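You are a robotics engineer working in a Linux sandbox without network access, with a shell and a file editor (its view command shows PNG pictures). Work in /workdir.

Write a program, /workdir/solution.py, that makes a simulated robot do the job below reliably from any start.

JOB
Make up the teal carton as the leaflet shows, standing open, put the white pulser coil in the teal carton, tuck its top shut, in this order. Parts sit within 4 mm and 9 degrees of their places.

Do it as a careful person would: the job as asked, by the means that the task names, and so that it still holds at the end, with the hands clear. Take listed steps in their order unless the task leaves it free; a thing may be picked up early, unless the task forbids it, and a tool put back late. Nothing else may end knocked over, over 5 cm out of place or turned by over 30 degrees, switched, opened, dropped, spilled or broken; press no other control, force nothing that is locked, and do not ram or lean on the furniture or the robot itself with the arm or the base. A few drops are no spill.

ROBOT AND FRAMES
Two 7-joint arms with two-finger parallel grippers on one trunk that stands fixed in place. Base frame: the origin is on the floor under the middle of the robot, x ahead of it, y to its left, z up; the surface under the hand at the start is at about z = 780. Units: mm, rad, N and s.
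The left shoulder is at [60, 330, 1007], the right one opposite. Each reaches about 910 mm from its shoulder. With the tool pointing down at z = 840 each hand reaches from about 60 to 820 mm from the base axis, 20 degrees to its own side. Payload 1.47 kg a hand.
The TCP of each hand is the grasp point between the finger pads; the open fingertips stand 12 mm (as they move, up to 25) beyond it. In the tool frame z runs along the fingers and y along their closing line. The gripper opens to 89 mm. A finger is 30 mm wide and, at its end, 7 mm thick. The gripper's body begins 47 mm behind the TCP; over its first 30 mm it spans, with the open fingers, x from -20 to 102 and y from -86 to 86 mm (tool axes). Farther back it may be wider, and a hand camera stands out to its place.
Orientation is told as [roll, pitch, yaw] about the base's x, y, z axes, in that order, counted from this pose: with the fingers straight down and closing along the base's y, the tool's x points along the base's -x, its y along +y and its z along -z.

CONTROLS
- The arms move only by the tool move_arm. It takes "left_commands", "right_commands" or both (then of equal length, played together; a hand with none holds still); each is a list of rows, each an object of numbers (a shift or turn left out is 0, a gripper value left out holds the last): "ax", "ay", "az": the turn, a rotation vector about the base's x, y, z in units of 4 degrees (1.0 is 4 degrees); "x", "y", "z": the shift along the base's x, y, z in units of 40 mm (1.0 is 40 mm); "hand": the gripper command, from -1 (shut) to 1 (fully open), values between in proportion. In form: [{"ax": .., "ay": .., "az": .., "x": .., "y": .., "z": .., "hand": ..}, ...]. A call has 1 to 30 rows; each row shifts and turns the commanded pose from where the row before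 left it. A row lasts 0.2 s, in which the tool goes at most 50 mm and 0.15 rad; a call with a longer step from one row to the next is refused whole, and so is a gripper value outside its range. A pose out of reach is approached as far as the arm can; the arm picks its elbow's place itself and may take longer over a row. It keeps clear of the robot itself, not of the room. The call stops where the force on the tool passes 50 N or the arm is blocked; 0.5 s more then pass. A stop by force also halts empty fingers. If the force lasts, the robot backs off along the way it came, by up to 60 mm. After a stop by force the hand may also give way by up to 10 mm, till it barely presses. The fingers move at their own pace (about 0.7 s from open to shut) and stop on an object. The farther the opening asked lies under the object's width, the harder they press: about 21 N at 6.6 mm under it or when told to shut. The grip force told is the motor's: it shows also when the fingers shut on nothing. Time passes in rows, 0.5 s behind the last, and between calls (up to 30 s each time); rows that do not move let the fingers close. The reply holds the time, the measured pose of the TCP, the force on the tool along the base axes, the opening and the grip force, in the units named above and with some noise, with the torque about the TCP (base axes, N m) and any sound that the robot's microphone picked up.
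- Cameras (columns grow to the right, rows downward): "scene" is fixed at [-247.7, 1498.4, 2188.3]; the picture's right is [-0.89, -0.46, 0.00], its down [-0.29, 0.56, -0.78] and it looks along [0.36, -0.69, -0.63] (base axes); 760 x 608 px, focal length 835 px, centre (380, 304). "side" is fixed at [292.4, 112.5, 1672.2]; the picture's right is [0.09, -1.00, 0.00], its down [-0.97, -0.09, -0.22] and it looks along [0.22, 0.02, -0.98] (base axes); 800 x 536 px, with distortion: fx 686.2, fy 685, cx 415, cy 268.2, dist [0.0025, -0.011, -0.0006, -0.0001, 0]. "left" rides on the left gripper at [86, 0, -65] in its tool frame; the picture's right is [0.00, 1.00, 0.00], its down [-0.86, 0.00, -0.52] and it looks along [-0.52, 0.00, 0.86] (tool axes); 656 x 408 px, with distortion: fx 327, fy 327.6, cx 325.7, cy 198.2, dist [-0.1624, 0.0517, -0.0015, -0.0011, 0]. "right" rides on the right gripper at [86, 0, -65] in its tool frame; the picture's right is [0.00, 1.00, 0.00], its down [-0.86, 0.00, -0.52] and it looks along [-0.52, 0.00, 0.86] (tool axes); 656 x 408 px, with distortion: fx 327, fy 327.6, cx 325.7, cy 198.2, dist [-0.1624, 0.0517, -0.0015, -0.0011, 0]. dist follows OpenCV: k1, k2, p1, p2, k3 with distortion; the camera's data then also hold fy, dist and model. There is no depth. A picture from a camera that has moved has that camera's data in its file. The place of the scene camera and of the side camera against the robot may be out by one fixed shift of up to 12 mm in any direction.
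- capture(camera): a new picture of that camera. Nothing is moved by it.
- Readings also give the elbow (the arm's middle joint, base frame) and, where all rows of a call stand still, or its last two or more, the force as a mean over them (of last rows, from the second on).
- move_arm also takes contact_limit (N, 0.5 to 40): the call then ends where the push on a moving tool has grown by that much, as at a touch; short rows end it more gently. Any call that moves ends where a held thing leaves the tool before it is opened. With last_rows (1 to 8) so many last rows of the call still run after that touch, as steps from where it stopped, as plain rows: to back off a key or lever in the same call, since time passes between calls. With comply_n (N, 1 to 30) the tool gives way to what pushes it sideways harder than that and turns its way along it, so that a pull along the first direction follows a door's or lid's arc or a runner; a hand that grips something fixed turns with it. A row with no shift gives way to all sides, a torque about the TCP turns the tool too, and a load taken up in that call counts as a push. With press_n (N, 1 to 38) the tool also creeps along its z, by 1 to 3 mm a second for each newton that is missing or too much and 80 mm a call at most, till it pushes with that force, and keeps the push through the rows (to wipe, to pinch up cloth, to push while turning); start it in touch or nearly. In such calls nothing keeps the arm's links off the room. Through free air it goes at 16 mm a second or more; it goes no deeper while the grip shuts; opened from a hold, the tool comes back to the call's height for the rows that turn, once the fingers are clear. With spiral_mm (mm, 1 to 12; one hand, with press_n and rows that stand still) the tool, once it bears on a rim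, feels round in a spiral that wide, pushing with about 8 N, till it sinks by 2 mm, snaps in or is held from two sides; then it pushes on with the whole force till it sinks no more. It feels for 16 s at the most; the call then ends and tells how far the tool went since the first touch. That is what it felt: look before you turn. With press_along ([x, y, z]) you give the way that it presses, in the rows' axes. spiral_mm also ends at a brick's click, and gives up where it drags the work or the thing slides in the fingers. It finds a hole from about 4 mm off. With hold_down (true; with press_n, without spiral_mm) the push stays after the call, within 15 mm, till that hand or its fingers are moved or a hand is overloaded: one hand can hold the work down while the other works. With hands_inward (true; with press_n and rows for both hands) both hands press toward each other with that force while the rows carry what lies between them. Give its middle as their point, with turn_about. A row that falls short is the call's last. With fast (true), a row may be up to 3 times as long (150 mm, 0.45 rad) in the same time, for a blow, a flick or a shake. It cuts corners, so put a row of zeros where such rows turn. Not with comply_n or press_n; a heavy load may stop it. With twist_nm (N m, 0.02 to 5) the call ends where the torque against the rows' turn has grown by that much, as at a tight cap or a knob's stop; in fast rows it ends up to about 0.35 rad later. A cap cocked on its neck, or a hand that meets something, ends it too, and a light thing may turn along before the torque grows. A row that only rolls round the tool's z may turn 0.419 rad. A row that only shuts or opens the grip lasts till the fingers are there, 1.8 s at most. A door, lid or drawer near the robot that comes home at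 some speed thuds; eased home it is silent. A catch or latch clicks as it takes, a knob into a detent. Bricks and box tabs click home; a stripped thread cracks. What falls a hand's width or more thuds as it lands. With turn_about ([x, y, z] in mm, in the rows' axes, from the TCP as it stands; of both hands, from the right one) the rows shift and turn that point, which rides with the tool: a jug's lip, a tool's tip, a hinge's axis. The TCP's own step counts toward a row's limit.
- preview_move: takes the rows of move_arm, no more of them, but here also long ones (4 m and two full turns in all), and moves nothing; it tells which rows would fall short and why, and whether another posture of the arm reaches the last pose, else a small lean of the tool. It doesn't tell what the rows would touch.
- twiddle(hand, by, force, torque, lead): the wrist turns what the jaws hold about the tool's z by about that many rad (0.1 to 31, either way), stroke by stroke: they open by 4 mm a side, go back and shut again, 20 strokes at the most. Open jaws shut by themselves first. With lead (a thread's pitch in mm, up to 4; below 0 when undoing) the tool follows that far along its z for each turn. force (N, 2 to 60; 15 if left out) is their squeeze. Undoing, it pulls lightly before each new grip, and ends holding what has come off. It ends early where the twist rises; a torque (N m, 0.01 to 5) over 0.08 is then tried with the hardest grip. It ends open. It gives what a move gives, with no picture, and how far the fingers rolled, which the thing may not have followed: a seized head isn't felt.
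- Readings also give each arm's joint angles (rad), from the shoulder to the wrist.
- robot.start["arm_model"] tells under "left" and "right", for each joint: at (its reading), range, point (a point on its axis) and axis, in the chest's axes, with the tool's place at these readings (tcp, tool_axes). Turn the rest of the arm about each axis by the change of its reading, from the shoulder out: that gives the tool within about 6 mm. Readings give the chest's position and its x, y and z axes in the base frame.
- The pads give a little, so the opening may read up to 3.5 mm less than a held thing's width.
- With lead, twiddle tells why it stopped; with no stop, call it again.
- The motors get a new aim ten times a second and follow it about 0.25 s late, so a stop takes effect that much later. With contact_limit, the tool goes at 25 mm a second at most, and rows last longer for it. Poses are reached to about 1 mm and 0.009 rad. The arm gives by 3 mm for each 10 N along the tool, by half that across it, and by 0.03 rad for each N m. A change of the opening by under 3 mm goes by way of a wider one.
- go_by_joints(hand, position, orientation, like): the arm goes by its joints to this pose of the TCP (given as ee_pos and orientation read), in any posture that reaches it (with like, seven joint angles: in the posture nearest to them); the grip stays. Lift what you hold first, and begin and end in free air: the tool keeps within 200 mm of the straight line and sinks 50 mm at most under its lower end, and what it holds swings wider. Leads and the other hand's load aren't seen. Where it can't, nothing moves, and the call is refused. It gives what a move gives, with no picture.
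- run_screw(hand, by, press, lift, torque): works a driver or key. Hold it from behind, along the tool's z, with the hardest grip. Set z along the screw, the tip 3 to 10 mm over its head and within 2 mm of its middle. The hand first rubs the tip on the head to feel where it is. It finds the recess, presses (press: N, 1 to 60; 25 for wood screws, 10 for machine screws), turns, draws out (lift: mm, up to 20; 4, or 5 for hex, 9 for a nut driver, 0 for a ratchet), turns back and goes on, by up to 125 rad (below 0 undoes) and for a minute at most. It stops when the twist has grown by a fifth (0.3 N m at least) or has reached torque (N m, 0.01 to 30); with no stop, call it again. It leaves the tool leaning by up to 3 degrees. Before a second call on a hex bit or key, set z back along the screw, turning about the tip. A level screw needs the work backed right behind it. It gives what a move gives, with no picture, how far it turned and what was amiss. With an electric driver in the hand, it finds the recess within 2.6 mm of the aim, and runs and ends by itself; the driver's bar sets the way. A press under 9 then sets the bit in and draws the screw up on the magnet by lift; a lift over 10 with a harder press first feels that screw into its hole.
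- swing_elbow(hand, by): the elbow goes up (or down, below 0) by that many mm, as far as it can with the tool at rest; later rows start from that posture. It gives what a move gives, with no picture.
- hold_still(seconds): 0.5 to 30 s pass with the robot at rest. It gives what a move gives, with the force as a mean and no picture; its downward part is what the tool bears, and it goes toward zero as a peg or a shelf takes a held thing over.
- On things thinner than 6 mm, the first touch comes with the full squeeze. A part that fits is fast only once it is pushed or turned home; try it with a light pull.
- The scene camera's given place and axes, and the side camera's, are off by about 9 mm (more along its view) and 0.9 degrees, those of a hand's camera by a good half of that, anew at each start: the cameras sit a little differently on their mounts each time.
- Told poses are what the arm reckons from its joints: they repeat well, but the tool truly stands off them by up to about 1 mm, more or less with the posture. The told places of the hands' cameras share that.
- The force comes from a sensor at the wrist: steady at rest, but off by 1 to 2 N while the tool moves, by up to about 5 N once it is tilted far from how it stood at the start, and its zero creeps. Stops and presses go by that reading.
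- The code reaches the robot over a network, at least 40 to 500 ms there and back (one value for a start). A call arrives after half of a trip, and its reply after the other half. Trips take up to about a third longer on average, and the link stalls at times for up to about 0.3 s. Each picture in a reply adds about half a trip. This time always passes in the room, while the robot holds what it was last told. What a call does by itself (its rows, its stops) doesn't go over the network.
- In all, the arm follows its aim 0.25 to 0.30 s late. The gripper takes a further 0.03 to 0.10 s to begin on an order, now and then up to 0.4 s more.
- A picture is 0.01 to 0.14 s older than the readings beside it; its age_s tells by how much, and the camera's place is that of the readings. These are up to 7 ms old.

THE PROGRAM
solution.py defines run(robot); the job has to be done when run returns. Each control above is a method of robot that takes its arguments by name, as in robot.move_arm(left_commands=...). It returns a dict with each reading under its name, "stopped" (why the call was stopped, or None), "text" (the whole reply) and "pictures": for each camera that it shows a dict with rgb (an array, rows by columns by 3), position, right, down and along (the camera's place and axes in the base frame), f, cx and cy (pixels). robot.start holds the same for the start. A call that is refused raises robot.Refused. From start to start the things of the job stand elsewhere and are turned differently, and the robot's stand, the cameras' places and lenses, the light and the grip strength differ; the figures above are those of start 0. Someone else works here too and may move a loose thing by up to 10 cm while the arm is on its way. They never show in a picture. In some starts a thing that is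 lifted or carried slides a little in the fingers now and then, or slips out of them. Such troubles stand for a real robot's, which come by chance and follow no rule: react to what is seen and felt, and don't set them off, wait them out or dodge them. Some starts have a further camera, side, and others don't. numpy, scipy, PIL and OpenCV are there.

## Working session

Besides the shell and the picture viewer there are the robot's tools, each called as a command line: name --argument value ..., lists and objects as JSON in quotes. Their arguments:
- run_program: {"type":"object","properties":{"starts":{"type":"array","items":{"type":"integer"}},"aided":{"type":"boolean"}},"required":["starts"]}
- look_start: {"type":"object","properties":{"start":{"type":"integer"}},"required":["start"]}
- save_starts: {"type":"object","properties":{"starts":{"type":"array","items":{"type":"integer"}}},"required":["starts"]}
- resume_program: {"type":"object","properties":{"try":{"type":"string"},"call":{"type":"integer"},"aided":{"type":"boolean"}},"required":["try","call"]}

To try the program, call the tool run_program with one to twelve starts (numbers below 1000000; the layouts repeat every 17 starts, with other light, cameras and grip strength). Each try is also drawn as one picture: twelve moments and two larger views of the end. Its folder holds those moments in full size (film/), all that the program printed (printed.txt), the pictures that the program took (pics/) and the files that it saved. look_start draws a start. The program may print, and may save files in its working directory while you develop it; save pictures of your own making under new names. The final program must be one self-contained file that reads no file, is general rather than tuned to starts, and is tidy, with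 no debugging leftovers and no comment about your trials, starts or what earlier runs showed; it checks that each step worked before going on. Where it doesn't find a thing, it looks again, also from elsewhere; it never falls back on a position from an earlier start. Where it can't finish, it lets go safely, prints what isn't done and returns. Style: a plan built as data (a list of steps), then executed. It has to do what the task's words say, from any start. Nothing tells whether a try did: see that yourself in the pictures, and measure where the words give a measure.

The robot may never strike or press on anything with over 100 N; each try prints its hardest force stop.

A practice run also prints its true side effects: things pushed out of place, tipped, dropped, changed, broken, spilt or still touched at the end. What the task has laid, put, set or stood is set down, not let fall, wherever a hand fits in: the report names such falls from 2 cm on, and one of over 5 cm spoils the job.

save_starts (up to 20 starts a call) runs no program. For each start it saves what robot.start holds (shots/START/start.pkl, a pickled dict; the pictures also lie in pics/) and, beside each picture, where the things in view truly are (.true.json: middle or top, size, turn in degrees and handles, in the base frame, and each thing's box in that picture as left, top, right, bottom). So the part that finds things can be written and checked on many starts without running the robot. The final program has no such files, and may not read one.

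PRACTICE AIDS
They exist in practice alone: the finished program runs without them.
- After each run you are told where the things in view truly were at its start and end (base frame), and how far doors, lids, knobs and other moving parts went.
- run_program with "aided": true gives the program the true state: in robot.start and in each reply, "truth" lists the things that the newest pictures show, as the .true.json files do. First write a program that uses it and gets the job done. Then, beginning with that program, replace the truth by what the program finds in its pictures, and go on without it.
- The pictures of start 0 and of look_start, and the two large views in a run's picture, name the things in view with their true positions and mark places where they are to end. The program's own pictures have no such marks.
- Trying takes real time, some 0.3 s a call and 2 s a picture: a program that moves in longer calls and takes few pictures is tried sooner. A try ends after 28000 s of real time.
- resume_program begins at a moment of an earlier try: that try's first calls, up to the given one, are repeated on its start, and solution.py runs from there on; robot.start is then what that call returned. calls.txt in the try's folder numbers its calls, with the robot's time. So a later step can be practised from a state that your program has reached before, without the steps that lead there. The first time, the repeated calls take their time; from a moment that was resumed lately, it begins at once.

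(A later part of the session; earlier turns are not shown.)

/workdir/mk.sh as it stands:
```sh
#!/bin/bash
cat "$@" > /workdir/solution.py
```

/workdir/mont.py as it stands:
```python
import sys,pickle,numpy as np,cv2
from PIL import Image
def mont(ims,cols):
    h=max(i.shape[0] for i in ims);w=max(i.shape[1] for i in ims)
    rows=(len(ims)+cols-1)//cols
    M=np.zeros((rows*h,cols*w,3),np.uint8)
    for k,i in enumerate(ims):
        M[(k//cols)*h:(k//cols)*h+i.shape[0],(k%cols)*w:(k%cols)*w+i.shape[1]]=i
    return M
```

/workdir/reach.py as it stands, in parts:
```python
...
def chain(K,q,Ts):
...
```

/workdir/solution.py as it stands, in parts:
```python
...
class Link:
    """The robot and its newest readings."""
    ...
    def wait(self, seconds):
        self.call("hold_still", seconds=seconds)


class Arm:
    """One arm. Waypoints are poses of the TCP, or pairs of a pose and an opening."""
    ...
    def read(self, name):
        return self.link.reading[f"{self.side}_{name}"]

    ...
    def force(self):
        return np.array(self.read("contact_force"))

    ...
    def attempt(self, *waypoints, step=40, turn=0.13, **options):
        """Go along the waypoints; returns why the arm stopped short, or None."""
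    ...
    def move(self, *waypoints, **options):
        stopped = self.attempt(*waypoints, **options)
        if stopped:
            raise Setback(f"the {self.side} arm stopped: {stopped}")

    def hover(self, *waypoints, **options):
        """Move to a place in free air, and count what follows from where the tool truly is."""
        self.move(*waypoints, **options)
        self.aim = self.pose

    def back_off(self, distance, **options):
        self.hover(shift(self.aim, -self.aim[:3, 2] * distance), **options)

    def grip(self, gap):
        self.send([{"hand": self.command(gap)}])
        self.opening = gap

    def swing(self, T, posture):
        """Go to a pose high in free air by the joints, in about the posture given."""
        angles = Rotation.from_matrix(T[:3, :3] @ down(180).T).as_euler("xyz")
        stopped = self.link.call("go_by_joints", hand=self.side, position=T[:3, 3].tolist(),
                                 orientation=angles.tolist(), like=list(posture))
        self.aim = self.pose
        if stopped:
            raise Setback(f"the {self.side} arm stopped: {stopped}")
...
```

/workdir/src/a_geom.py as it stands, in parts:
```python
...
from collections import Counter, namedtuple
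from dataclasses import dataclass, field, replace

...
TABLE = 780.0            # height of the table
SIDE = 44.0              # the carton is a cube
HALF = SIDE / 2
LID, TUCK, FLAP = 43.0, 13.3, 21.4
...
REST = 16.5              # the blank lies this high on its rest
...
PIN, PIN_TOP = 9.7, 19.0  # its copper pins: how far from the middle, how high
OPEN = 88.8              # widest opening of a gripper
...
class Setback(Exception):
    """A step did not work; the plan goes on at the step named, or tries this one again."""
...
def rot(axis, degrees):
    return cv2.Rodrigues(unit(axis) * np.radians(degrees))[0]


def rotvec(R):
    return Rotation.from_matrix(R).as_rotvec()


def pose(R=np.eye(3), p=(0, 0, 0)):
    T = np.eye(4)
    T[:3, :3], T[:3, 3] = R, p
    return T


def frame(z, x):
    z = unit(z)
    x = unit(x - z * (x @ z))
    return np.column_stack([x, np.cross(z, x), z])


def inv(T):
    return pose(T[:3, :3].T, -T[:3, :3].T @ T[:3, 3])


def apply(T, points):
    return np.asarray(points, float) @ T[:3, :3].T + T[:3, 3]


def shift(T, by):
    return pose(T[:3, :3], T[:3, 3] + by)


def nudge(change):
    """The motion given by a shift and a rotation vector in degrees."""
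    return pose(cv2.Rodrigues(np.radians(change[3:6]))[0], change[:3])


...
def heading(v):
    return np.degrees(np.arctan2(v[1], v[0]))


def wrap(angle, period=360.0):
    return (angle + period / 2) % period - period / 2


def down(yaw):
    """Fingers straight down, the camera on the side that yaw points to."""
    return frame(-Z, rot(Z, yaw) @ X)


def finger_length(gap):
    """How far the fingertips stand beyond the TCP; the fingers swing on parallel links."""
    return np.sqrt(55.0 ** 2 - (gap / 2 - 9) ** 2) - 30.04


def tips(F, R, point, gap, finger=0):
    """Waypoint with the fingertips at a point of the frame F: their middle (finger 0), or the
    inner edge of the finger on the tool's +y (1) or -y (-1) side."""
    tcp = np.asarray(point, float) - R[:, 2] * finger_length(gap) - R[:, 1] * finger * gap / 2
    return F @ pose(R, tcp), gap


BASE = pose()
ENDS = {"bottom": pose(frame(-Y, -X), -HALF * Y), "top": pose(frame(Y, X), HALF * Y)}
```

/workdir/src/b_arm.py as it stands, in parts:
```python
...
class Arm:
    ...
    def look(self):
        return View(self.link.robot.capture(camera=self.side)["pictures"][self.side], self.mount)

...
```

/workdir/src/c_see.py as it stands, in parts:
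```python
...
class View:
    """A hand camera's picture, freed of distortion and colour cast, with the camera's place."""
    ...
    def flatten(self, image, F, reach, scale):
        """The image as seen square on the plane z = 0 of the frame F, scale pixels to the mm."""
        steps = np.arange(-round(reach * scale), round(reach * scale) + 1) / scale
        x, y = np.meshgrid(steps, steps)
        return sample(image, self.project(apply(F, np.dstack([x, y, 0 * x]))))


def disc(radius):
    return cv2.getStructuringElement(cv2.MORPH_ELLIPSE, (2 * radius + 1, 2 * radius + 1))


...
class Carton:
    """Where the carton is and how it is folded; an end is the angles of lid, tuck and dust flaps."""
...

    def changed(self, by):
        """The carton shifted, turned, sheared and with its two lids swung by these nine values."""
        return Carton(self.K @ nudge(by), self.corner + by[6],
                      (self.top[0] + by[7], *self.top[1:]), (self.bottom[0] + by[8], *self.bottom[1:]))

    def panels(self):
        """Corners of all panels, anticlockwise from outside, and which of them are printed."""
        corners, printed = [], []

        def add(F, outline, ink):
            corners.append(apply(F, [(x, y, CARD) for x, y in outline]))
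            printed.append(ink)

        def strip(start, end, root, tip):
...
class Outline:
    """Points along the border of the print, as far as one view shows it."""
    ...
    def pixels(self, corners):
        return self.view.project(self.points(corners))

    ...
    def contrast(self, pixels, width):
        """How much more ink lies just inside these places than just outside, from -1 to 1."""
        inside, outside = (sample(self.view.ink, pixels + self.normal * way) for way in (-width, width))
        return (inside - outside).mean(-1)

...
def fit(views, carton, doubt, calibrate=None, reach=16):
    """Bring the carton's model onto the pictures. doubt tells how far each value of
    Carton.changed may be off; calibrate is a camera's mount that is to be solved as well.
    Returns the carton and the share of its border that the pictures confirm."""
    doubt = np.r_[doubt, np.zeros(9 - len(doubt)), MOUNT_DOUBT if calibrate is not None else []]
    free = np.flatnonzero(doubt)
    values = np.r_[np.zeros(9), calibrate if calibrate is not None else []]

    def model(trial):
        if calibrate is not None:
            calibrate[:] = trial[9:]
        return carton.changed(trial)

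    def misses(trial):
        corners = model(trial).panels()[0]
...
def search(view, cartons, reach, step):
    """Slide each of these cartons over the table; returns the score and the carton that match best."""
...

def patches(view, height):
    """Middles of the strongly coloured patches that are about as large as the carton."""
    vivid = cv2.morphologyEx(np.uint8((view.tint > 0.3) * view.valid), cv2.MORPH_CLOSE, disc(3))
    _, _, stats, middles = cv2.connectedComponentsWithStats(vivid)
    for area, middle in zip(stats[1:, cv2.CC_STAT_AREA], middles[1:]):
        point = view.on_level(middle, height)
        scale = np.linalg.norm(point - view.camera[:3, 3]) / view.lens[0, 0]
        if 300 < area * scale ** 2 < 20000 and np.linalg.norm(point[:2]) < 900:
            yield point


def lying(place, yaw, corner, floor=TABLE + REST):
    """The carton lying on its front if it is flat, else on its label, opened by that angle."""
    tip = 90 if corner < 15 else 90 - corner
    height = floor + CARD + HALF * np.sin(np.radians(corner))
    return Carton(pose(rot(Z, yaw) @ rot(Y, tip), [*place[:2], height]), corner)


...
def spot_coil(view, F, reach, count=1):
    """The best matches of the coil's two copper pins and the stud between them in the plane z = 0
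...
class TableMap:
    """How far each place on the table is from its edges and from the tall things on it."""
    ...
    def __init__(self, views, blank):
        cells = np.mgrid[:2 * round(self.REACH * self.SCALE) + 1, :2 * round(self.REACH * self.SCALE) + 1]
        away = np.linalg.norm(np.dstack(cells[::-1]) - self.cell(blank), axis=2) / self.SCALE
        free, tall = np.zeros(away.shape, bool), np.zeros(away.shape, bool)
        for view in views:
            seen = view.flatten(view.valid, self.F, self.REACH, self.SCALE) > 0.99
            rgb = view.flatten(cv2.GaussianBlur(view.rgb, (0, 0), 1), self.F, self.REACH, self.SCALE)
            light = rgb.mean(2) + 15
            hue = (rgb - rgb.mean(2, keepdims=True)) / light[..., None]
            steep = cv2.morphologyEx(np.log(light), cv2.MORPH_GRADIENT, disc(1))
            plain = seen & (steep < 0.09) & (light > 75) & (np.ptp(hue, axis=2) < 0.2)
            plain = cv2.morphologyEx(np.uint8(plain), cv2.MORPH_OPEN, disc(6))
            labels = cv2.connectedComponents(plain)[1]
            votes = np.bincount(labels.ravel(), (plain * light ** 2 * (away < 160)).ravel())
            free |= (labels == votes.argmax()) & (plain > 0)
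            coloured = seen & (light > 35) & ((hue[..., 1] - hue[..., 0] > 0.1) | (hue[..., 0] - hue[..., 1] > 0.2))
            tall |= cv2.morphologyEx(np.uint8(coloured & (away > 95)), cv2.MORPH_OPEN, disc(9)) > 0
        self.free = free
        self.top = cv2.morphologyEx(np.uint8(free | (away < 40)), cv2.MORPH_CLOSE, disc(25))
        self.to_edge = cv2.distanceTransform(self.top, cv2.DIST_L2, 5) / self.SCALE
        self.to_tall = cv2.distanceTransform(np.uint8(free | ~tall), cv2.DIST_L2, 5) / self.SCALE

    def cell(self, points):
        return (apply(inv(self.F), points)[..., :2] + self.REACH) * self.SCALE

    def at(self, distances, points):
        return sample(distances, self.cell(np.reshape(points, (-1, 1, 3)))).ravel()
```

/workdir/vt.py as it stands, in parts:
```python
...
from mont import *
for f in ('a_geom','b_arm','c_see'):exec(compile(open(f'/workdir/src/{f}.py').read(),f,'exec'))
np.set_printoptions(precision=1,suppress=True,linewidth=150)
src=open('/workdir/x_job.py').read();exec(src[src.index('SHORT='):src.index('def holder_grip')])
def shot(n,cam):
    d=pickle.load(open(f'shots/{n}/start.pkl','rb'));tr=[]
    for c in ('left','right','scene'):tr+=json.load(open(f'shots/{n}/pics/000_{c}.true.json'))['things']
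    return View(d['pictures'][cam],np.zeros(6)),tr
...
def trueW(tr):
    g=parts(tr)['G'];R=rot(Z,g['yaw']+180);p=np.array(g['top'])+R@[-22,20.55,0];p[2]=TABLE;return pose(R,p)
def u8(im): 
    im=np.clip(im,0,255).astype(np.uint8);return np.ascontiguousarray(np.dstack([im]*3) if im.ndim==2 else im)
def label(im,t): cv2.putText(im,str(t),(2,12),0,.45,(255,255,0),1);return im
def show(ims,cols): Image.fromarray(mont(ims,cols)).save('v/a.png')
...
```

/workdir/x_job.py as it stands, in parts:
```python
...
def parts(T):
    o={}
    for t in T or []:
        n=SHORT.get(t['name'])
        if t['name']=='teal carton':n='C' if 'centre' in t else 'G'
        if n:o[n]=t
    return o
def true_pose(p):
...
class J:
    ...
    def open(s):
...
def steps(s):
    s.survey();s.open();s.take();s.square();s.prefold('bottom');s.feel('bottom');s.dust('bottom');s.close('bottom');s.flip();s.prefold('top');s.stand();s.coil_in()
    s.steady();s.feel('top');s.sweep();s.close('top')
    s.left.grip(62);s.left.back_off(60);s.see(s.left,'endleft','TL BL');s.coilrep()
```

```bash
cd /workdir && python3 - <<'E'
s=open('src/c_see.py').read()
a=s.index("    def changed(self, by):");b=s.index("    def panels(self):")
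s=s[:a]+'''    def changed(self, by):
        """The carton shifted (3 values), turned (3), sheared (1), with top and bottom folded (2 each)."""
        return Carton(self.K @ nudge(by), self.corner + by[6],
                      tuple(self.top + np.r_[by[7:9], 0]), tuple(self.bottom + np.r_[by[9:11], 0]))

'''+s[b:]
s=s.replace("np.zeros(9 - len(doubt))","np.zeros(11 - len(doubt))").replace("np.r_[np.zeros(9), calibrate","np.r_[np.zeros(11), calibrate").replace("trial[9:]","trial[11:]")
s=s.replace('''            coloured = seen & (light > 35) & ((hue[..., 1] - hue[..., 0] > 0.1) | (hue[..., 0] - hue[..., 1] > 0.2))
            tall |= cv2.morphologyEx(np.uint8(coloured & (away > 95)), cv2.MORPH_OPEN, disc(9)) > 0
        self.free = free
''','''            redness = (hue[..., 0] - hue[..., 1]) * (seen & (light > 35) & (away > 95))
            leaflet, box = (cv2.morphologyEx(np.uint8(mask), cv2.MORPH_OPEN, disc(9))
                            for mask in (redness < -0.1, redness > 0.2))
            tall |= ((leaflet > 0) & ~free) | (cv2.dilate(box, disc(12)) > 0)
''').replace("np.uint8(free | ~tall)","np.uint8(~tall)")
s=s.replace('''def patches(view, height):''','''def folds(view, carton, end):
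    """The carton with the lid and tuck of one end at the angles that the picture shows."""
    def evidence(trial):
        outline = Outline(view, trial)
        if not len(outline.panel):
            return 0
        return (outline.contrast(outline.pixels(trial.panels()[0]), 2.5) - 0.35) * len(outline.panel)

    dust = getattr(carton, end)[2]
    best = max((replace(carton, **{end: (lid, tuck, dust)})
                for lid in range(-75, 31, 3) for tuck in range(0, 131, 13)), key=evidence)
    doubt = np.zeros(11)
    doubt[[7, 8] if end == "top" else [9, 10]] = 4, 12
    return fit([view], best, doubt, reach=5)[0]


def patches(view, height):''')
open('src/c_see.py','w').write(s)
E
cat > src/d_job.py <<'E'


# ---------------------------------------------------------------- the job

def holder_grip(pitch, tip):
    """The left TCP in the carton frame: fingers on front and back, the hand pitched toward the top."""
    return tips(BASE, rot(X, -pitch) @ frame(-Z, Y), tip, SIDE)[0]


def across(lean=0, away=0):
    """The right hand in an end frame, closing across the lid's hinge; it leans toward the
    tuck's side and away from the left hand."""
    return rot(X, -away) @ frame(rot(Y, lean) @ -Z, Y)


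def facing(point, distance, yaw, lean=0, aside=0):
    """A hand that points at a place from that far, leaning toward its camera's side and across."""
    R = rot(Z, yaw) @ rot(Y, lean) @ rot(X, aside) @ down(0)
    return pose(R, point - R @ (25, 0, distance))


ALONG = frame(-Z, -X)                  # the right hand closing along the lid's hinge
CARRY, STEADY = holder_grip(15, (0, -2, -4)), holder_grip(25, (0, -2, 9))
STATION = 170                          # the carton is made up this high over its spot
SHOULDER = {"left": np.array([60, 330]), "right": np.array([60, -330])}
PARKING = {"left": (pose(down(0), (380, 380, 1110)), (0.3, 0.15, 0.05, 2.0, 0.0, 1.0, 0.4)),
           "right": (pose(down(0), (400, -300, 1100)), (0.7, 0.2, 0.0, 1.6, 0.0, 1.3, 0.5))}


class Job:
    def __init__(self, robot):
        self.link = Link(robot)
        self.left, self.right = Arm(self.link, "left"), Arm(self.link, "right")
        self.views = [View(robot.start["pictures"][arm.side], arm.mount)
                      for arm in (self.right, self.left) if arm.side in robot.start["pictures"]]
        self.carton = None             # as last seen
        self.rest = self.table = self.coil = self.spot = None
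        self.grip = CARRY              # the left TCP in the carton frame
        self.E = None                  # the end being worked on

    def park(self, arm):
        arm.hover(shift(arm.aim, (0, 0, max(1000 - arm.aim[2, 3], 0))))
        arm.swing(*PARKING[arm.side])

    def look_around(self):
        """Pictures of the table from one place after another."""
        self.park(self.right)
        for yaw, place in ((0, (530, -20)), (30, (520, 170)), (-20, (560, -140)), (-70, (520, 30))):
            self.right.hover(facing(np.r_[place, TABLE], 215, yaw, -22, 15 * (place[1] > 100)))
            yield self.right.look()

    # ------------------------------------------------------------ finding things

    def find_blank(self):
        for view in chain(self.views, self.look_around()):
            matches = [search(view, [lying(place, yaw, 6) for yaw in range(0, 360, 10)], 24, 4)
                       for place in patches(view, TABLE + REST)]
            score, blank = max(matches, key=lambda match: match[0], default=(0, None))
            if score > 0.45:
                self.carton, share = fit([view], blank, (1, 5, 5, 6, 0, 0, 0, 3))
                if share > 0.6:
                    self.park(self.left)
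                    return
        raise Setback("the flat carton is not in sight")

    def calibrate(self, arm, poses):
        """Solve the place of a hand's camera, and that of the blank, from several views of it."""
        views = []
        for T in poses:
            arm.hover(T)
            views.append(arm.look())
        blank, share = fit(views, self.carton, (0.5, 12, 12, 4, 1, 1, 1, 3), arm.mount, reach=40)
        if share < 0.6:
            arm.mount[:] = 0
            self.views = []
            self.park(arm)
            raise Setback("the flat carton is not where it was", "find the blank")
        self.carton = blank
        return views

    def survey(self):
        place, arm = self.carton.K[:3, 3], self.right
        toward = heading(place[:2] - SHOULDER["right"])
        self.park(arm)
        way = rot(Z, toward) @ rot(Y, -30) @ -Z
        poses = [pose(frame(way, rot(Z, toward + yaw) @ X), place - 150 * way) for yaw in (-95, -10, 75)]
        self.calibrate(arm, poses)
        self.rest = level(self.carton.K)
        self.park(arm)
        views = self.views[:1] + list(islice(self.look_around(), 2))
        self.table = TableMap(views, place)
        self.find_coil(views)
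        self.choose_spot()
        self.park(arm)

    def find_coil(self, views=()):
        """Pick out likely places in wide views, and look at each from close by."""
        arm, seen = self.right, []
        for view in chain(views, self.look_around()):
            for score, F in spot_coil(view, pose(p=(550, 0, TABLE + PIN_TOP)), 330, 12):
                place = F[:3, 3]
                if score < 0.06 or self.table.at(self.table.to_edge, place)[0] < 15:
                    continue
                if all(np.linalg.norm(place - other) > 25 for other in seen):
                    seen.append(place)
                    toward = heading(place[:2] - SHOULDER["right"])
                    arm.hover(facing(place, 135, toward, -18))
                    score, F = spot_coil(arm.look(), pose(p=place), 30)[0]
                    if score > 0.14:
                        self.coil = F
                        return
        raise Setback("the coil is not in sight")

    def choose_spot(self):
        """The place for the carton that leaves both hands the most room, near the rest."""
        def lack(have, need):
            return np.maximum(need - have, 0)

        places = np.array([(x, y, TABLE) for x in range(455, 720, 10) for y in range(-250, 250, 10)])
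        rest = apply(self.rest, [(x, y, 0) for x in (-40, 0, 45) for y in (-22, 22)])
        table, options = self.table, []
        for yaw in (-5, 5, 14, 23):
            R = rot(Z, yaw)
            near = (np.r_[rest, [self.coil[:3, 3]]] - places[:, None]) @ R
            apart = np.linalg.norm(near[..., :2], axis=2)
            lane = np.hypot(lack(55, abs(near[..., 0])), lack(70, abs(near[..., 1] - 90)))
            cost = 5 * lack(table.at(table.to_edge, places), 42)
            for side, reach in (("right", 622), ("left", 750)):
                cost += 5 * lack(reach, np.linalg.norm(places[:, :2] - SHOULDER[side], axis=1))
            for behind, need in ((-80, 85), (0, 112), (100, 100), (200, 100), (300, 90)):
                cost += 2 * lack(table.at(table.to_tall, places + R @ Y * behind), need)
            cost += 3 * lack(apart[:, :-1].min(1), 75) + 3 * lack(lane[:, :-1].min(1), 8)
            cost += lack(apart[:, -1], 105) + 2 * lack(apart[:, -1], 85) + 2 * lack(lane[:, -1], 22)
            cost += lack(np.linalg.norm(near[:, -1, :2] - (45, 0), axis=1), 95)
            cost += 0.03 * np.linalg.norm(places - self.rest[:3, 3], axis=1) + 0.1 * abs(yaw - 12)
            options.append((cost.min(), pose(R, places[cost.argmin()])))
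        self.spot = min(options, key=lambda option: option[0])[1]

    # ------------------------------------------------------------ opening the blank

    def sight_blank(self):
        place, yaw = self.carton.K[:3, 3], heading(self.carton.K[:3, 1])
        self.park(self.left)
        self.calibrate(self.left, [facing(place, 115, turn, lean)
                                   for turn, lean in ((yaw - 170, -18), (yaw - 85, -18), (yaw, 12), (yaw, -15))])

    def open_blank(self):
        """Squeeze the blank by its folded edges and bend it past square, so that it stays open."""
        arm, R = self.left, down(90)

        def near_finger(x, z, lean):
            return tips(W, rot(Y, -lean) @ R, (x, 0, z), OPEN, -1)

        def both(x, z, lean, gap):
            leaning = rot(Y, -lean) @ R
            return tips(W, leaning, np.array([x, 0, z]) + 10.5 * leaning[:, 2], gap)

        W = level(self.carton.K)
        arm.hover(near_finger(-48, 90, 12), near_finger(-48, 40, 12))
        for last in (False, True):
            blank, share = fit([arm.look()], self.carton, (1, 4, 4, 3, 1, 1, 3, 3))
            if share < 0.4 or np.linalg.norm((blank.K - self.carton.K)[:3, 3]) > 4:
                self.views = []
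                raise Setback("the flat carton has moved", "find the blank")
            if not last:
                arm.move(near_finger(-48, 8, 12), step=5, contact_limit=3)
        arm.move(near_finger(-40, 8, 12), near_finger(-40, 8, 3.5), near_finger(-40, 10, -2.5), step=5, turn=0.03)
        arm.grip(37)
        arm.attempt(both(26, 58.5, 8, 37), step=30, turn=0.1)
        arm.attempt(both(18.8, 54.6, 22, 37), step=10)
        self.link.wait(1)
        arm.move(both(19, 50, 22, 48), both(17, 46, 20, 58), both(14, 44, 12, 68), both(14, 44, 0, 76),
                 step=10, turn=0.05)
        self.link.wait(1)
        self.carton = lying(apply(W, (14, 0, 0)), heading(W[:3, 0]), 90)
        arm.hover(shift(arm.aim, 45 * Z))

    def lift_tube(self):
        arm = self.left
        place, yaw = self.carton.K[:3, 3], heading(self.carton.K[:3, 1]) - 90
        views = []
        for aside in (-28, 0):
            arm.hover((facing(place, 95, yaw + 90, 10, aside), 76))
            views.append(arm.look())
        guesses = [lying(place, yaw + turn, corner) for turn in (-16, -8, 0, 8, 16) for corner in (6, 30, 50, 70, 90, 110)]
        tube = search(views[0], guesses, 30, 3)[1]
        self.carton, share = fit(views, tube, (5, 5, 3, 2, 10, 5, 12, 6, 0, 6))
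        if share < 0.5 or abs(self.carton.corner - 90) > 25:
            self.views = []
            raise Setback("the carton has not stayed open", "find the blank")
        T = pose(rot(Z, heading(self.carton.K[:3, 1]) - 90), self.carton.K[:3, 3]) @ CARRY
        arm.move(shift(T, 25 * Z), T, step=15)
        self.take_hold(CARRY)
        arm.move(shift(T, 40 * Z), step=10)
        station = shift(self.spot, STATION * Z) @ pose(rot(X, -90))
        arm.hover(shift(T, 90 * Z), station @ CARRY)

    # ------------------------------------------------------------ the carton in the left hand

    def take_hold(self, grip):
        self.left.grip(38)
        self.grip, self.left.load = grip, SIDE - 1
        if not SIDE - 4 < self.left.gap < SIDE + 4:
            raise Setback("the left hand has not got the carton")

    @property
    def held(self):
        """Where the carton should be, going by the left hand."""
        return self.left.pose @ inv(self.grip)

    def inspect(self, end, doubt=(1.5, 3, 3, 3, 1, 1, 4)):
        """Look at the held carton's label side; returns the view, and how far the carton is off its place."""
        arm, K = self.right, self.held
        arm.hover(tips(K @ ENDS[end], across(away=20), (0, 15, 80), arm.opening))
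        view = arm.look()
        self.carton, share = fit([view], replace(self.carton, K=K), doubt)
        if share < 0.4:
            raise Setback("the carton is not seen in the left hand")
        off = inv(K) @ self.carton.K
        return view, off[:3, 3], np.degrees(rotvec(off[:3, :3]))

    def reseat(self, end, grip, pinch):
        """Take the carton by its sides, and let the left hand grip it anew: that squares it."""
        left, right = self.left, self.right
        K = self.held
        seen = apply(inv(K), self.carton.K[:3, 3])
        E = K @ pose(p=seen * (0, 1, 1)) @ ENDS[end]
        right.hover(tips(E, ALONG, (0, 0, 75), 60))
        right.move(tips(E, ALONG, (0, 0, 30), 60), tips(E, ALONG, (0, 0, -8.5), SIDE)[0], step=15)
        right.grip(pinch)
        left.grip(54)
        right.move(tips(left.pose @ inv(grip) @ ENDS[end], ALONG, (0, 0, -8.5), SIDE)[0], step=3, turn=0.05)
        try:
            self.take_hold(grip)
        finally:
            right.grip(58)
            right.back_off(85, step=20)

    def square(self):
        self.right.hover(tips(self.held @ ENDS["bottom"], across(away=20), (0, 60, 120), 60))
        self.inspect("bottom", (1.5, 5, 5, 6, 1, 1, 10))
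        self.reseat("bottom", CARRY, 43)
        self.carton = replace(self.carton, corner=90)
        _, off, turn = self.inspect("bottom")
        if abs(self.carton.corner - 90) > 2.5 or abs(off).max() > 3 or abs(turn).max() > 4:
            raise Setback("the carton is not square in the hand")

    def turn_over(self):
        left, right = self.left, self.right
        self.reseat("bottom", STEADY, 41)
        right.hover(shift(right.aim, (0, -120, 40)))
        left.hover(left.aim @ pose(rot(Z, 90)), shift(self.upright, (STATION - HALF - 1) * Z) @ STEADY)

    def check_hold(self):
        _, off, turn = self.inspect("top")
        if abs(off).max() > 2.5 or abs(turn).max() > 3.5:
            self.reseat("top", STEADY, 41)
            raise Setback("the carton had slid in the fingers")

    @property
    def upright(self):
        return self.spot @ pose(frame(Y, -X), (HALF + 1) * Z)

    def stand(self):
        left, right = self.left, self.right
        T = self.upright @ self.grip
        right.hover(shift(right.aim, (0, -90, 20)))
        left.hover(shift(T, 25 * Z))
        left.move(shift(T, 6 * Z), step=10)
        left.attempt(shift(T, -6 * Z), step=1, contact_limit=2.5)
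        self.carton = replace(self.carton, K=self.upright)
        self.let_go()
        self.sight_standing()

    def let_go(self):
        left = self.left
        left.load = 0
        left.grip(62)
        left.back_off(45, step=15)
        left.hover(shift(left.aim, -90 * left.aim[:3, 2] + 30 * Z))

    def sight_standing(self):
        """Measure the free carton with both cameras; returns the two views."""
        arm, K = self.right, self.carton.K
        arm.hover(tips(K @ ENDS["top"], across(away=10), (0, 10, 75), arm.opening))
        views = [arm.look(), self.left.look()]
        carton, share = fit(views, self.carton, (4, 1, 4, 0.5, 5, 0.5))
        if share < 0.5:
            raise Setback("the carton does not stand where it was put")
        self.carton = carton
        return views

    def steady(self):
        left = self.left
        self.sight_standing()
        T = self.carton.K @ STEADY
        left.hover((shift(T, -50 * T[:3, 2]), 62))
        left.move(T, step=10)
        self.take_hold(STEADY)
        self.inspect("top", (1.5, 1, 3, 1, 1, 1))

    # ------------------------------------------------------------ the flaps of one end

    def trace(self, *stops, step):
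        """Lead the right hand's fingertips through stops of lean, x, z, opening and finger."""
        self.right.move(*[tips(self.E, across(lean), (x, 0, z), gap, finger)
                          for lean, x, z, gap, finger in stops], step=step, turn=0.08)

    @property
    def fingertip(self):
        """The inner edge of the fingertip on the tuck's side, in the end frame."""
        arm = self.right
        return apply(inv(self.E) @ arm.pose, (0, arm.gap / 2, finger_length(arm.gap)))

    def settle(self, x, z, within, lean=10):
        """Bring that fingertip to a place; the arm follows short moves only in steps."""
        for _ in range(5):
            self.right.hover(tips(self.E, across(lean), (x, 0, z), self.right.gap, 1)[0], step=4)
            miss = abs(self.fingertip - (x, 0, z))
            if miss[0] < within and miss[2] < 2 * within:
                return

    def crease(self, end):
        """Take the tuck between the fingers and swing the lid back under it, which bends the tuck in."""
        arm, hinge = self.right, np.array([-HALF, 0, 0.5])
        self.E = E = self.carton.K @ ENDS[end]
        arm.hover(tips(E, across(), hinge + 75 * Z, 16))
        arm.move(tips(E, across(), hinge + 45 * Z, 16), step=10)
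        arm.grip(6.5)
        path = ((-12, 8, 6), (-25, 15, 6), (-38, 22, 6), (-50, 27, 5), (-61, 30, 3))
        arm.move(*[tips(E, across(lean), hinge + rot(Y, lid) @ Z * LID - across(lean) @ (0, aside, 2), 6.5, -1)
                   for lid, lean, aside in path], step=5)
        arm.grip(16)
        arm.back_off(50, step=8)
        arm.hover(tips(E, across(), (-45, -15, 85), 16))
        self.carton = folds(arm.look(), self.carton, end)

    def lay_back(self):
        """Bend the top lid far back, out of the coil's and the fingers' way."""
        self.trace((22, -8, 60, 6.5, -1), (22, -12, 20, 6.5, -1), step=20)
        self.trace((22, -28, 12, 6.5, -1), (10, -38, 6, 6.5, -1), (-2, -43, 0.3, 6.5, -1), step=4)
        self.link.wait(2)
        self.trace((10, -38, 6, 6.5, -1), (22, -22, 16, 6.5, -1), (10, -10, 65, 16, -1), step=10)
        self.carton = replace(self.carton, top=(-60, *self.carton.top[1:]))

    def feel(self, end):
        """Touch the rim and the wall that the tuck must pass, to know them within half a millimetre."""
        arm = self.right
        self.E = self.carton.K @ ENDS[end]

        def touch(x, z, way, stiffness, lean):
            self.settle(x, z, 0.5, lean)
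            rest, push = arm.force, self.E[:3, :3] @ way
            for _ in range(10):
                arm.move(shift(arm.aim, push), step=2)
                if (rest - arm.force) @ push > 1.3:
                    self.link.wait(0.5)
                    return self.fingertip - way * ((rest - arm.force) @ push) / stiffness
            raise Setback("the carton's rim is not felt")

        self.trace((10, 14, 60, 24, 1), (10, 20, 25, 24, 1), step=25)
        arm.grip(24)
        self.E = self.E @ pose(p=(touch(20, 4, -Z, 2.1, 10)[2] - 0.6) * Z)
        self.trace((10, 20, 3, 24, 1), (0, 27, 3, 24, 1), step=5)
        self.E = self.E @ pose(p=(touch(27, -3.2, -X, 1.7, 0)[0] - 23) * X)
        self.trace((0, 26, -3, 24, 1), (5, 26, 10, 24, 1), (10, 14, 60, 24, 1), step=15)

    def pinch_flaps(self):
        """Sweep both bottom dust flaps inward at once, and press them flat."""
        arm, E = self.right, self.E
        arm.hover(tips(E, ALONG, (3, 0, 60), 58))
        arm.move(tips(E, ALONG, (3, 0, 9), 58), step=15)
        arm.grip(8)
        arm.move(tips(E, ALONG, (3, 0, 2), 8), tips(E, ALONG, (3, 0, -0.3), 8), step=4)
        self.link.wait(2)
        arm.hover(tips(E, ALONG, (3, 0, 65), 8), step=15)
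        self.carton = replace(self.carton, bottom=(*self.carton.bottom[:2], 60))

    def push_flaps(self):
        """Fold the top dust flaps one by one with a corner of the shut fingers."""
        arm = self.right

        def corner(away, y, z, side):
            R = across(away=away)
            return tips(self.E, R, np.array([2, y, z]) + side * 15 * R[:, 0], 8)

        arm.hover(corner(0, 28, 45, 1), step=20)
        arm.move(corner(0, 28, 14, 1), step=10)
        arm.move(corner(0, 16, 11, 1), corner(0, 8, 6, 1), corner(0, 3, 0, 1), step=3)
        self.link.wait(1)
        arm.move(corner(0, 3, 35, 1), corner(35, -28, 32, -1), step=20)
        arm.move(corner(35, -28, 16, -1), step=6)
        arm.move(corner(35, -18, 13, -1), corner(35, -11, 7, -1), corner(35, -8, -1.5, -1), step=3)
        self.link.wait(2)
        arm.hover(corner(35, -8, 30, -1), tips(self.E, across(), (0, 0, 65), 8), step=15)
        self.carton = replace(self.carton, top=(*self.carton.top[:2], 60))

    def tuck(self, end):
        """One finger holds the dust flaps down while the other brings the lid over; then the first
        is a funnel for the tuck, set further in until the tuck finds the opening."""
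        arm = self.right
        self.trace((6, 14, 60, 86, 1), step=25)
        arm.grip(86)
        self.trace((6, 14, 3, 86, 1), step=8)
        self.trace((15, 14, 3, 30.5, 1), step=3)
        self.trace((13, -4, 22, 30.5, -1), (10, 0, 16.5, 34, -1), (3, -1, 10.8, 34, -1), step=4)
        self.trace((3, -1.3, 10.8, 29, -1), (3, -1.5, 10.8, 24, -1), step=2)
        arm.grip(24)
        arm.clicked = False
        for x in np.arange(21.2, 18, -0.55):
            self.settle(x, 6.2, 0.35)
            rest = arm.force[2]
            arm.move(shift(arm.aim, (1.5 - self.fingertip[2]) * Z), step=1.5)
            if arm.force[2] - rest < 1.3:
                arm.move(tips(self.E, across(5), (x + 0.3, 0, 1.5), 24, 1), step=1.5, turn=0.03)
                if arm.force[2] - rest < 1.3:
                    break
            arm.move(tips(self.E, across(10), (x, 0, 6.2), 24, 1), step=3)
        self.trace((5, 25, 2, 24, 1), (3, 5, 4, 24, -1), (0, 6, 1, 24, -1), step=2)
        self.trace((0, 8, 60, 24, -1), step=15)
        self.carton = replace(self.carton, **{end: (90, 90, 90)})
        view = self.inspect(end, (1.5, 1.5, 2, 2, 1, 1, 2))[0]
        beyond = view.flatten(view.ink, self.carton.K @ ENDS[end] @ pose(p=(HALF + 7, 0, 1)), 4, 1)
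        if not arm.clicked or beyond.mean() > 0.3:
            raise Setback("the tuck has not gone in", "give up")

    # ------------------------------------------------------------ the coil

    def coil_grips(self):
        """Ways to take the coil by its ends, as yaw, lean and the room they leave; the best first."""
        place, K, ways = self.coil[:3, 3], self.carton.K, []
        middle, lid = K[:3, 3], apply(K, (-45, 0, 0))
        first = wrap(heading(self.coil[:3, 0]) + 90 + 30, 180) - 30
        for yaw, lean in product((first, first + 180), (0, -12)):
            R = rot(Z, yaw) @ rot(Y, lean) @ down(0)
            fingers = place + np.array([(0, y, 0) for y in (-38, -15, 15, 38)]) @ R.T
            body = place + np.array([(102 - 0.5 * lean * lean / 7, 0, -62), (0, 60, -62), (0, -60, -62)]) @ R.T
            room = min(np.linalg.norm((fingers - middle)[:, :2], axis=1).min() - 52,
                       np.linalg.norm((np.r_[fingers, body] - lid)[:, :2], axis=1).min() - 46,
                       self.table.at(self.table.to_tall, body).min() - 5)
            if yaw < 175:
                ways.append((min(room, 12) - 0.3 * abs(lean) - 0.01 * abs(yaw + 70), yaw, lean, room))
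        return [way[1:] for way in sorted(ways, reverse=True)]

    def pick_coil(self):
        arm = self.right
        arm.hover(shift(arm.aim, 25 * Z))
        yaw, self.lean, room = self.coil_grips()[0]
        R = rot(Z, yaw) @ rot(Y, self.lean) @ down(0)
        floor = self.coil[:3, 3] - PIN_TOP * Z
        self.turn_to(yaw, tips(BASE, R, floor + 110 * Z, 40))
        for height, slack in ((50, 8), (9, 2.5)):
            stopped = arm.attempt(tips(BASE, R, floor + height * Z, 40), step=12, contact_limit=4 if height < 20 else 40)
            score, F = spot_coil(arm.look(), self.coil, 30)[0]
            off = inv(self.coil) @ F
            if score < 0.14:
                arm.hover(shift(arm.aim, 90 * Z))
                self.turn_to(0, pose(down(0), arm.aim[:3, 3] + 40 * Z))
                self.find_coil()
                raise Setback("the coil has been moved")
            self.coil = F
            floor = F[:3, 3] - PIN_TOP * Z
            if stopped or np.linalg.norm(off[:3, 3]) > slack or abs(wrap(heading(off[:3, 0]), 180)) > 10:
                arm.hover(shift(arm.aim, 70 * Z))
                raise Setback("the coil is not between the fingers")
        arm.grip(14)
        if abs(arm.gap - 22) > 3:
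            raise Setback("the fingers have missed the coil")
        arm.load = 22
        arm.hover(shift(arm.aim, 30 * Z), shift(arm.aim, 85 * Z))

    def turn_to(self, yaw, waypoint):
        """Bring the right hand to a waypoint, turning the way that its wrist allows."""
        arm, T = self.right, waypoint[0] if isinstance(waypoint, tuple) else waypoint
        now = wrap(heading(arm.aim[:3, 0]) - 30) + 30
        between = [pose(down((now + yaw) / 2), (arm.aim + T)[:3, 3] / 2)] if abs(now - yaw) > 150 else []
        arm.hover(*between, waypoint)

    def put_coil(self):
        arm, E = self.right, self.carton.K @ ENDS["top"]
        R = across(away=self.lean)
        self.turn_to(heading(E[:3, 1]), tips(E, R, (0, 0, 55), 22.7)[0])
        pins = pose(p=apply(arm.pose, finger_length(22.7) * Z) + (PIN_TOP - 9) * Z)
        score, F = spot_coil(arm.look(), pins, 12)[0]
        if score < 0.14 or arm.gap < 19:
            raise Setback("the coil is not in the fingers", "give up")
        slid = E[:3, 1] @ (F - pins)[:3, 3]
        for height in (30, 20):
            arm.hover(tips(E, R, (0, -slid, height), 22.7)[0], step=15)
        arm.attempt(tips(E, R, (0, -slid, -4.5), 22.7)[0], step=4, contact_limit=3)
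        arm.load = 0
        arm.grip(27)
        arm.hover(shift(arm.aim, 25 * Z), shift(arm.aim, 70 * Z), step=8)
        arm.hover(tips(E, across(), (0, -30, 60), 27))
        score, F = spot_coil(arm.look(), pose(p=E[:3, 3] * (1, 1, 0) + (TABLE + PIN_TOP + 2) * Z), 12)[0]
        self.coil = F
        if score < 0.08:
            raise Setback("the coil is not seen in the carton", "give up")

    def finish(self):
        self.let_go()
        self.sight_standing()
        self.right.hover(shift(self.right.aim, 60 * Z))

    def clear_hands(self):
        arm = self.right
        if not arm.load:
            arm.attempt(shift(arm.pose, 60 * Z), step=15)

    def give_up(self):
        pass
E
cat > src/e_plan.py <<'E'


# ---------------------------------------------------------------- the plan

Step = namedtuple("Step", "name action arguments", defaults=((),))

PLAN = [
    Step("find the blank", Job.find_blank),
    Step("survey the table", Job.survey),
    Step("measure the blank", Job.sight_blank),
    Step("open the blank", Job.open_blank),
    Step("lift the carton", Job.lift_tube),
    Step("square the carton", Job.square),
    Step("crease the bottom tuck", Job.crease, ("bottom",)),
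    Step("feel the bottom rim", Job.feel, ("bottom",)),
    Step("fold the bottom dust flaps", Job.pinch_flaps),
    Step("tuck the bottom shut", Job.tuck, ("bottom",)),
    Step("turn the carton over", Job.turn_over),
    Step("check the hold", Job.check_hold),
    Step("crease the top tuck", Job.crease, ("top",)),
    Step("lay the top lid back", Job.lay_back),
    Step("stand the carton", Job.stand),
    Step("pick up the coil", Job.pick_coil),
    Step("put the coil in", Job.put_coil),
    Step("steady the carton", Job.steady),
    Step("feel the top rim", Job.feel, ("top",)),
    Step("fold the top dust flaps", Job.push_flaps),
    Step("tuck the top shut", Job.tuck, ("top",)),
    Step("let go", Job.finish),
]
TRIES = 3


def execute(job, index=0):
    names = [step.name for step in PLAN]
    failures = Counter()
    while index < len(PLAN):
        step = PLAN[index]
        try:
            step.action(job, *step.arguments)
            index += 1
        except Setback as setback:
            print(f"{step.name}: {setback}")
            failures[index] += 1
            if failures[index] >= TRIES or setback.back_to == "give up":
                job.give_up()
                print("Not done:", ", ".join(names[index:]))
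                return
            job.clear_hands()
            index = names.index(setback.back_to or step.name)
    print("The coil is in the carton, and the carton is shut.")


def run(robot):
    execute(Job(robot))
E
python3 - <<'E'
s=open('/workdir/src/a_geom.py').read()
s=s.replace("from dataclasses import dataclass, field, replace","from dataclasses import dataclass, replace\nfrom itertools import chain, islice, product")
s=s.replace('''def finger_length''','''def level(K):
    """The frame on the table under a lying carton, with y toward its top."""
    return pose(rot(Z, heading(K[:3, 1]) - 90), [*K[:2, 3], TABLE])


def finger_length''')
open('/workdir/src/a_geom.py','w').write(s)
E
cat > src/z_dev.py <<'E'


# ======== dev overlay
import pickle,base64,sys
np.set_printoptions(precision=1,suppress=True,linewidth=170)
#PARTS
DEV=dict(calls=0,tag='',n=0,truth=None,line='',job=None)
def err(K,T): D=inv(T)@K;return np.r_[D[:3,3],np.degrees(rotvec(D[:3,:3]))]
def note(*a): DEV['line']+=' '+' '.join(f'{x:.1f}' if isinstance(x,float) else str(x) for x in a)
class Spy:
    def __init__(s,robot): s.r=robot;s.start=robot.start;s.Refused=robot.Refused
    def __getattr__(s,n):
        def f(**k):
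            DEV['calls']+=1;o=getattr(s.r,n)(**k)
            if n=='capture':
                j=DEV['job'];DEV['truth']=o.get('truth');DEV['n']+=1
                pickle.dump(dict(pic=o['pictures'][k['camera']],truth=o.get('truth'),left=j.left.pose,right=j.right.pose,side=k['camera'],gaps=(j.left.gap,j.right.gap),mount=getattr(j,k['camera']).mount.copy(),carton=j.carton and vars(j.carton)),open(f"d_{DEV['calls']:04d}_{DEV['tag']}.pkl",'wb'))
            elif o['stopped']:note('<'+o['stopped'][:38]+'>')
            return o
        return f
def angles(end,keys='L T D1 D2'):
    p=parts(DEV['truth']);return '/'.join(f"{p[end[0].upper()+k]['now']:.0f}" if end[0].upper()+k in p else '-' for k in keys.split())
_fit=fit
def fit(views,carton,doubt,calibrate=None,reach=16):
    c,q=_fit(views,carton,doubt,calibrate,reach);p=parts(DEV['truth']);K=true_pose(p)
    if VERBOSE and reach!=5 and K is not None:note(f'q{q:.2f}',err(c.K,K).round(1).tolist().__str__().replace(' ',''),f"S{c.corner:.0f}/{p['S']['now'] if 'S' in p else -1:.0f}")
    elif reach!=5 and (q<.7 or K is not None and abs(err(c.K,K)[:3]).max()>2):note(f'q{q:.2f}',err(c.K,K).round(0).astype(int) if K is not None else '')
    return c,q
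def wrap_step(step):
    def action(job,*a):
        DEV['tag']=step.action.__name__+''.join(x[0] for x in a)
        pickle.dump((DEV['calls'],step.name,{k:(vars(v) if k in('carton','table') and v else v) for k,v in vars(job).items() if k not in('link','left','right','views')},[{k:v for k,v in vars(x).items() if k!='link'} for x in(job.left,job.right)]),open(f"state_{DEV['calls']:04d}_{DEV['tag']}.pkl",'wb'))
        c0=DEV['calls']
        try:
            r=step.action(job,*a);n=step.action.__name__
            if n=='survey':note('spot',job.spot[:2,3],round(heading(job.spot[:3,0])),'mount',job.right.mount[:3])
            if n=='crease':note('saw %.0f/%.0f'%getattr(job.carton,a[0])[:2],'true',angles(a[0],'L T'))
            if n=='feel':note(apply(inv(job.carton.K@ENDS[a[0]]),job.E[:3,3])[[0,2]])
            if n=='tuck':note(angles(a[0]))
            if n in('put_coil','finish','pick_coil','survey') and 'coil' in parts(DEV['truth']):
                c=parts(DEV['truth'])['coil'];K=true_pose(parts(DEV['truth']))
                if n=='put_coil' and K is not None:note('in K',apply(inv(K),c['centre']),wrap(c['yaw']-heading(K[:3,0]),180).round(),c['tilt'],'seen',apply(inv(K),job.coil[:3,3])[[0,2]],angles('top'))
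                elif n!='finish':note('coil err',job.coil[:2,3]-c['centre'][:2])
            return r
        finally:
            if DEV['line']:print(f"{c0} {DEV['tag']}:{DEV['line']}");DEV['line']=''
            if STOP==DEV['tag']:raise SystemExit
    return step._replace(action=action)
_settle=Job.settle
def settle(s,x,z,within,lean=10):
    if z==6.2 and PEEK:s.link.robot.capture(camera='right');note(f"{x:.1f}:{angles(DEV['tag'][-1],'L T')}")
    elif z==6.2:note(f'{x:.1f}')
    _settle(s,x,z,within,lean)
Job.settle=settle
VERBOSE,PEEK,STOP,STATE=0,0,'',None
#OPTIONS
PLAN=[wrap_step(s) for s in PLAN]
def run(robot):
    resumed=STATE and robot.start['clock']>0
    if resumed:robot.start.setdefault('pictures',{})
    job=DEV['job']=Job(Spy(robot));index=0;DEV['truth']=robot.start.get('truth')
    if resumed:
        DEV['calls'],name,state,arms=pickle.loads(__import__('zlib').decompress(base64.b64decode(STATE)));index=[s.name for s in PLAN].index(name)
        for k,v in state.items():
            if k=='carton' and v:v=Carton(**v)
            if k=='table' and v:t=TableMap.__new__(TableMap);vars(t).update(v);v=t
            setattr(job,k,v)
        for a,d in zip((job.left,job.right),arms):vars(a).update(d)
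    try:execute(job,index)
    except SystemExit:pass
    print('calls',DEV['calls'],'t',round(job.link.reading['clock']))
E
cat > mk.py <<'E'
#!/usr/bin/env python3
# mk.py [final] [OPT=val ...] [resume=RUN:tag]
import sys,glob,base64,zlib,pickle,numpy as np
s=''.join(open(f'src/{f}.py').read() for f in('a_geom','b_arm','c_see','d_job','e_plan'))
if 'final' not in sys.argv:
    x=open('x_job.py').read();opts=''
    for a in sys.argv[1:]:
        k,v=a.split('=',1)
        if k=='resume':
            run,tag=v.split(':');f=sorted(glob.glob(f'runs/{run}*/state_*{tag}.pkl'))[0];d=pickle.load(open(f,'rb'))
            t=d[2].get('table')
            if t:
                for n in('to_edge','to_tall'):t[n]=np.minimum(t[n],130).round().astype(np.float32)
            opts+=f'STATE={base64.b64encode(zlib.compress(pickle.dumps(d),9))!r}\n';print(f,'call',d[0])
        elif k=='extra':s+=open(v).read()
        else:opts+=f'{k}={v!r}\n' if k=='STOP' else f'{k}={v}\n'
    s+=open('src/z_dev.py').read().replace('#PARTS',x[x.index('SHORT='):x.index('def holder_grip')]).replace('#OPTIONS',opts)
compile(s,'s','exec');open('solution.py','w').write(s)
E
chmod +x mk.py; ./mk.py VERBOSE=1 PEEK=1
sed -i "s/for f in ('a_geom','b_arm','c_see')/for f in ('a_geom','b_arm','c_see','d_job')/" vt.py
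cat > t7.py <<'E'
from vt import *
ims=[]
for n in range(17):
    v,tr=shot(n,'right');j=Job.__new__(Job);j.rest=trueW(tr);c=parts(tr)['coil'];j.coil=pose(rot(Z,c['yaw']),c['centre']);j.table=m=TableMap([v],j.rest[:3,3]);j.choose_spot()
    j.carton=Carton(j.upright);print(n,j.spot[:2,3],round(heading(j.spot[:3,0])),np.array(j.coil_grips()[0]).round(),end=' | ')
    f=v.flatten(v.rgb*v.valid[...,None],m.F,m.REACH,m.SCALE)*.8
    f[m.top>0]+=(0,30,50);f[m.to_tall==0]+=(100,0,0);f=u8(f)
    for P in([(-22,-22),(22,-22),(22,22),(-22,22)],[(-55,20),(55,20),(55,160),(-55,160)],[(22,-22),(65,-22),(65,22),(22,22)]):cv2.polylines(f,[np.int32(m.cell(apply(j.spot,[(x,y,0) for x,y in P])))],1,(255,255,0))
    ims.append(label(f.transpose(1,0,2)[::-1,::-1][130:-135,60:-80].copy(),n))
show(ims,5)
E
python3 t7.py
```

```text
0 [475. 130.] 14 [37.  0.  1.] | 1 [ 475. -150.] 14 [48.  0. 35.] | 2 [475. -50.] 14 [-73. -12.  31.] | 3 [475.   0.] 23 [-109.    0.   18.] | 4 [475.  20.] 14 [12.  0. -2.] | 5 [ 555. -120.] -5 [-46.   0.  45.] | 6 [475. -30.] 5 [130. -12. -20.] | 7 [535.  20.] 14 [46.  0. 26.] | 8 [ 485. -170.] 14 [23.  0. 17.] | 9 [475. 130.] 23 [  4.   0. -13.] | 10 [485. -60.] 14 [113.   0.  43.] | 11 [465. 120.] 23 [ 54. -12.  11.] | 12 [ 565. -140.] -5 [139.   0.  65.] | 13 [495. -60.] 14 [16.  0. 19.] | 14 [485. 120.] 14 [40.  0. 29.] | 15 [ 485. -140.] 23 [-63.   0.   4.] | 16 [475. -70.] 23 [-21.   0.  14.] | 
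```

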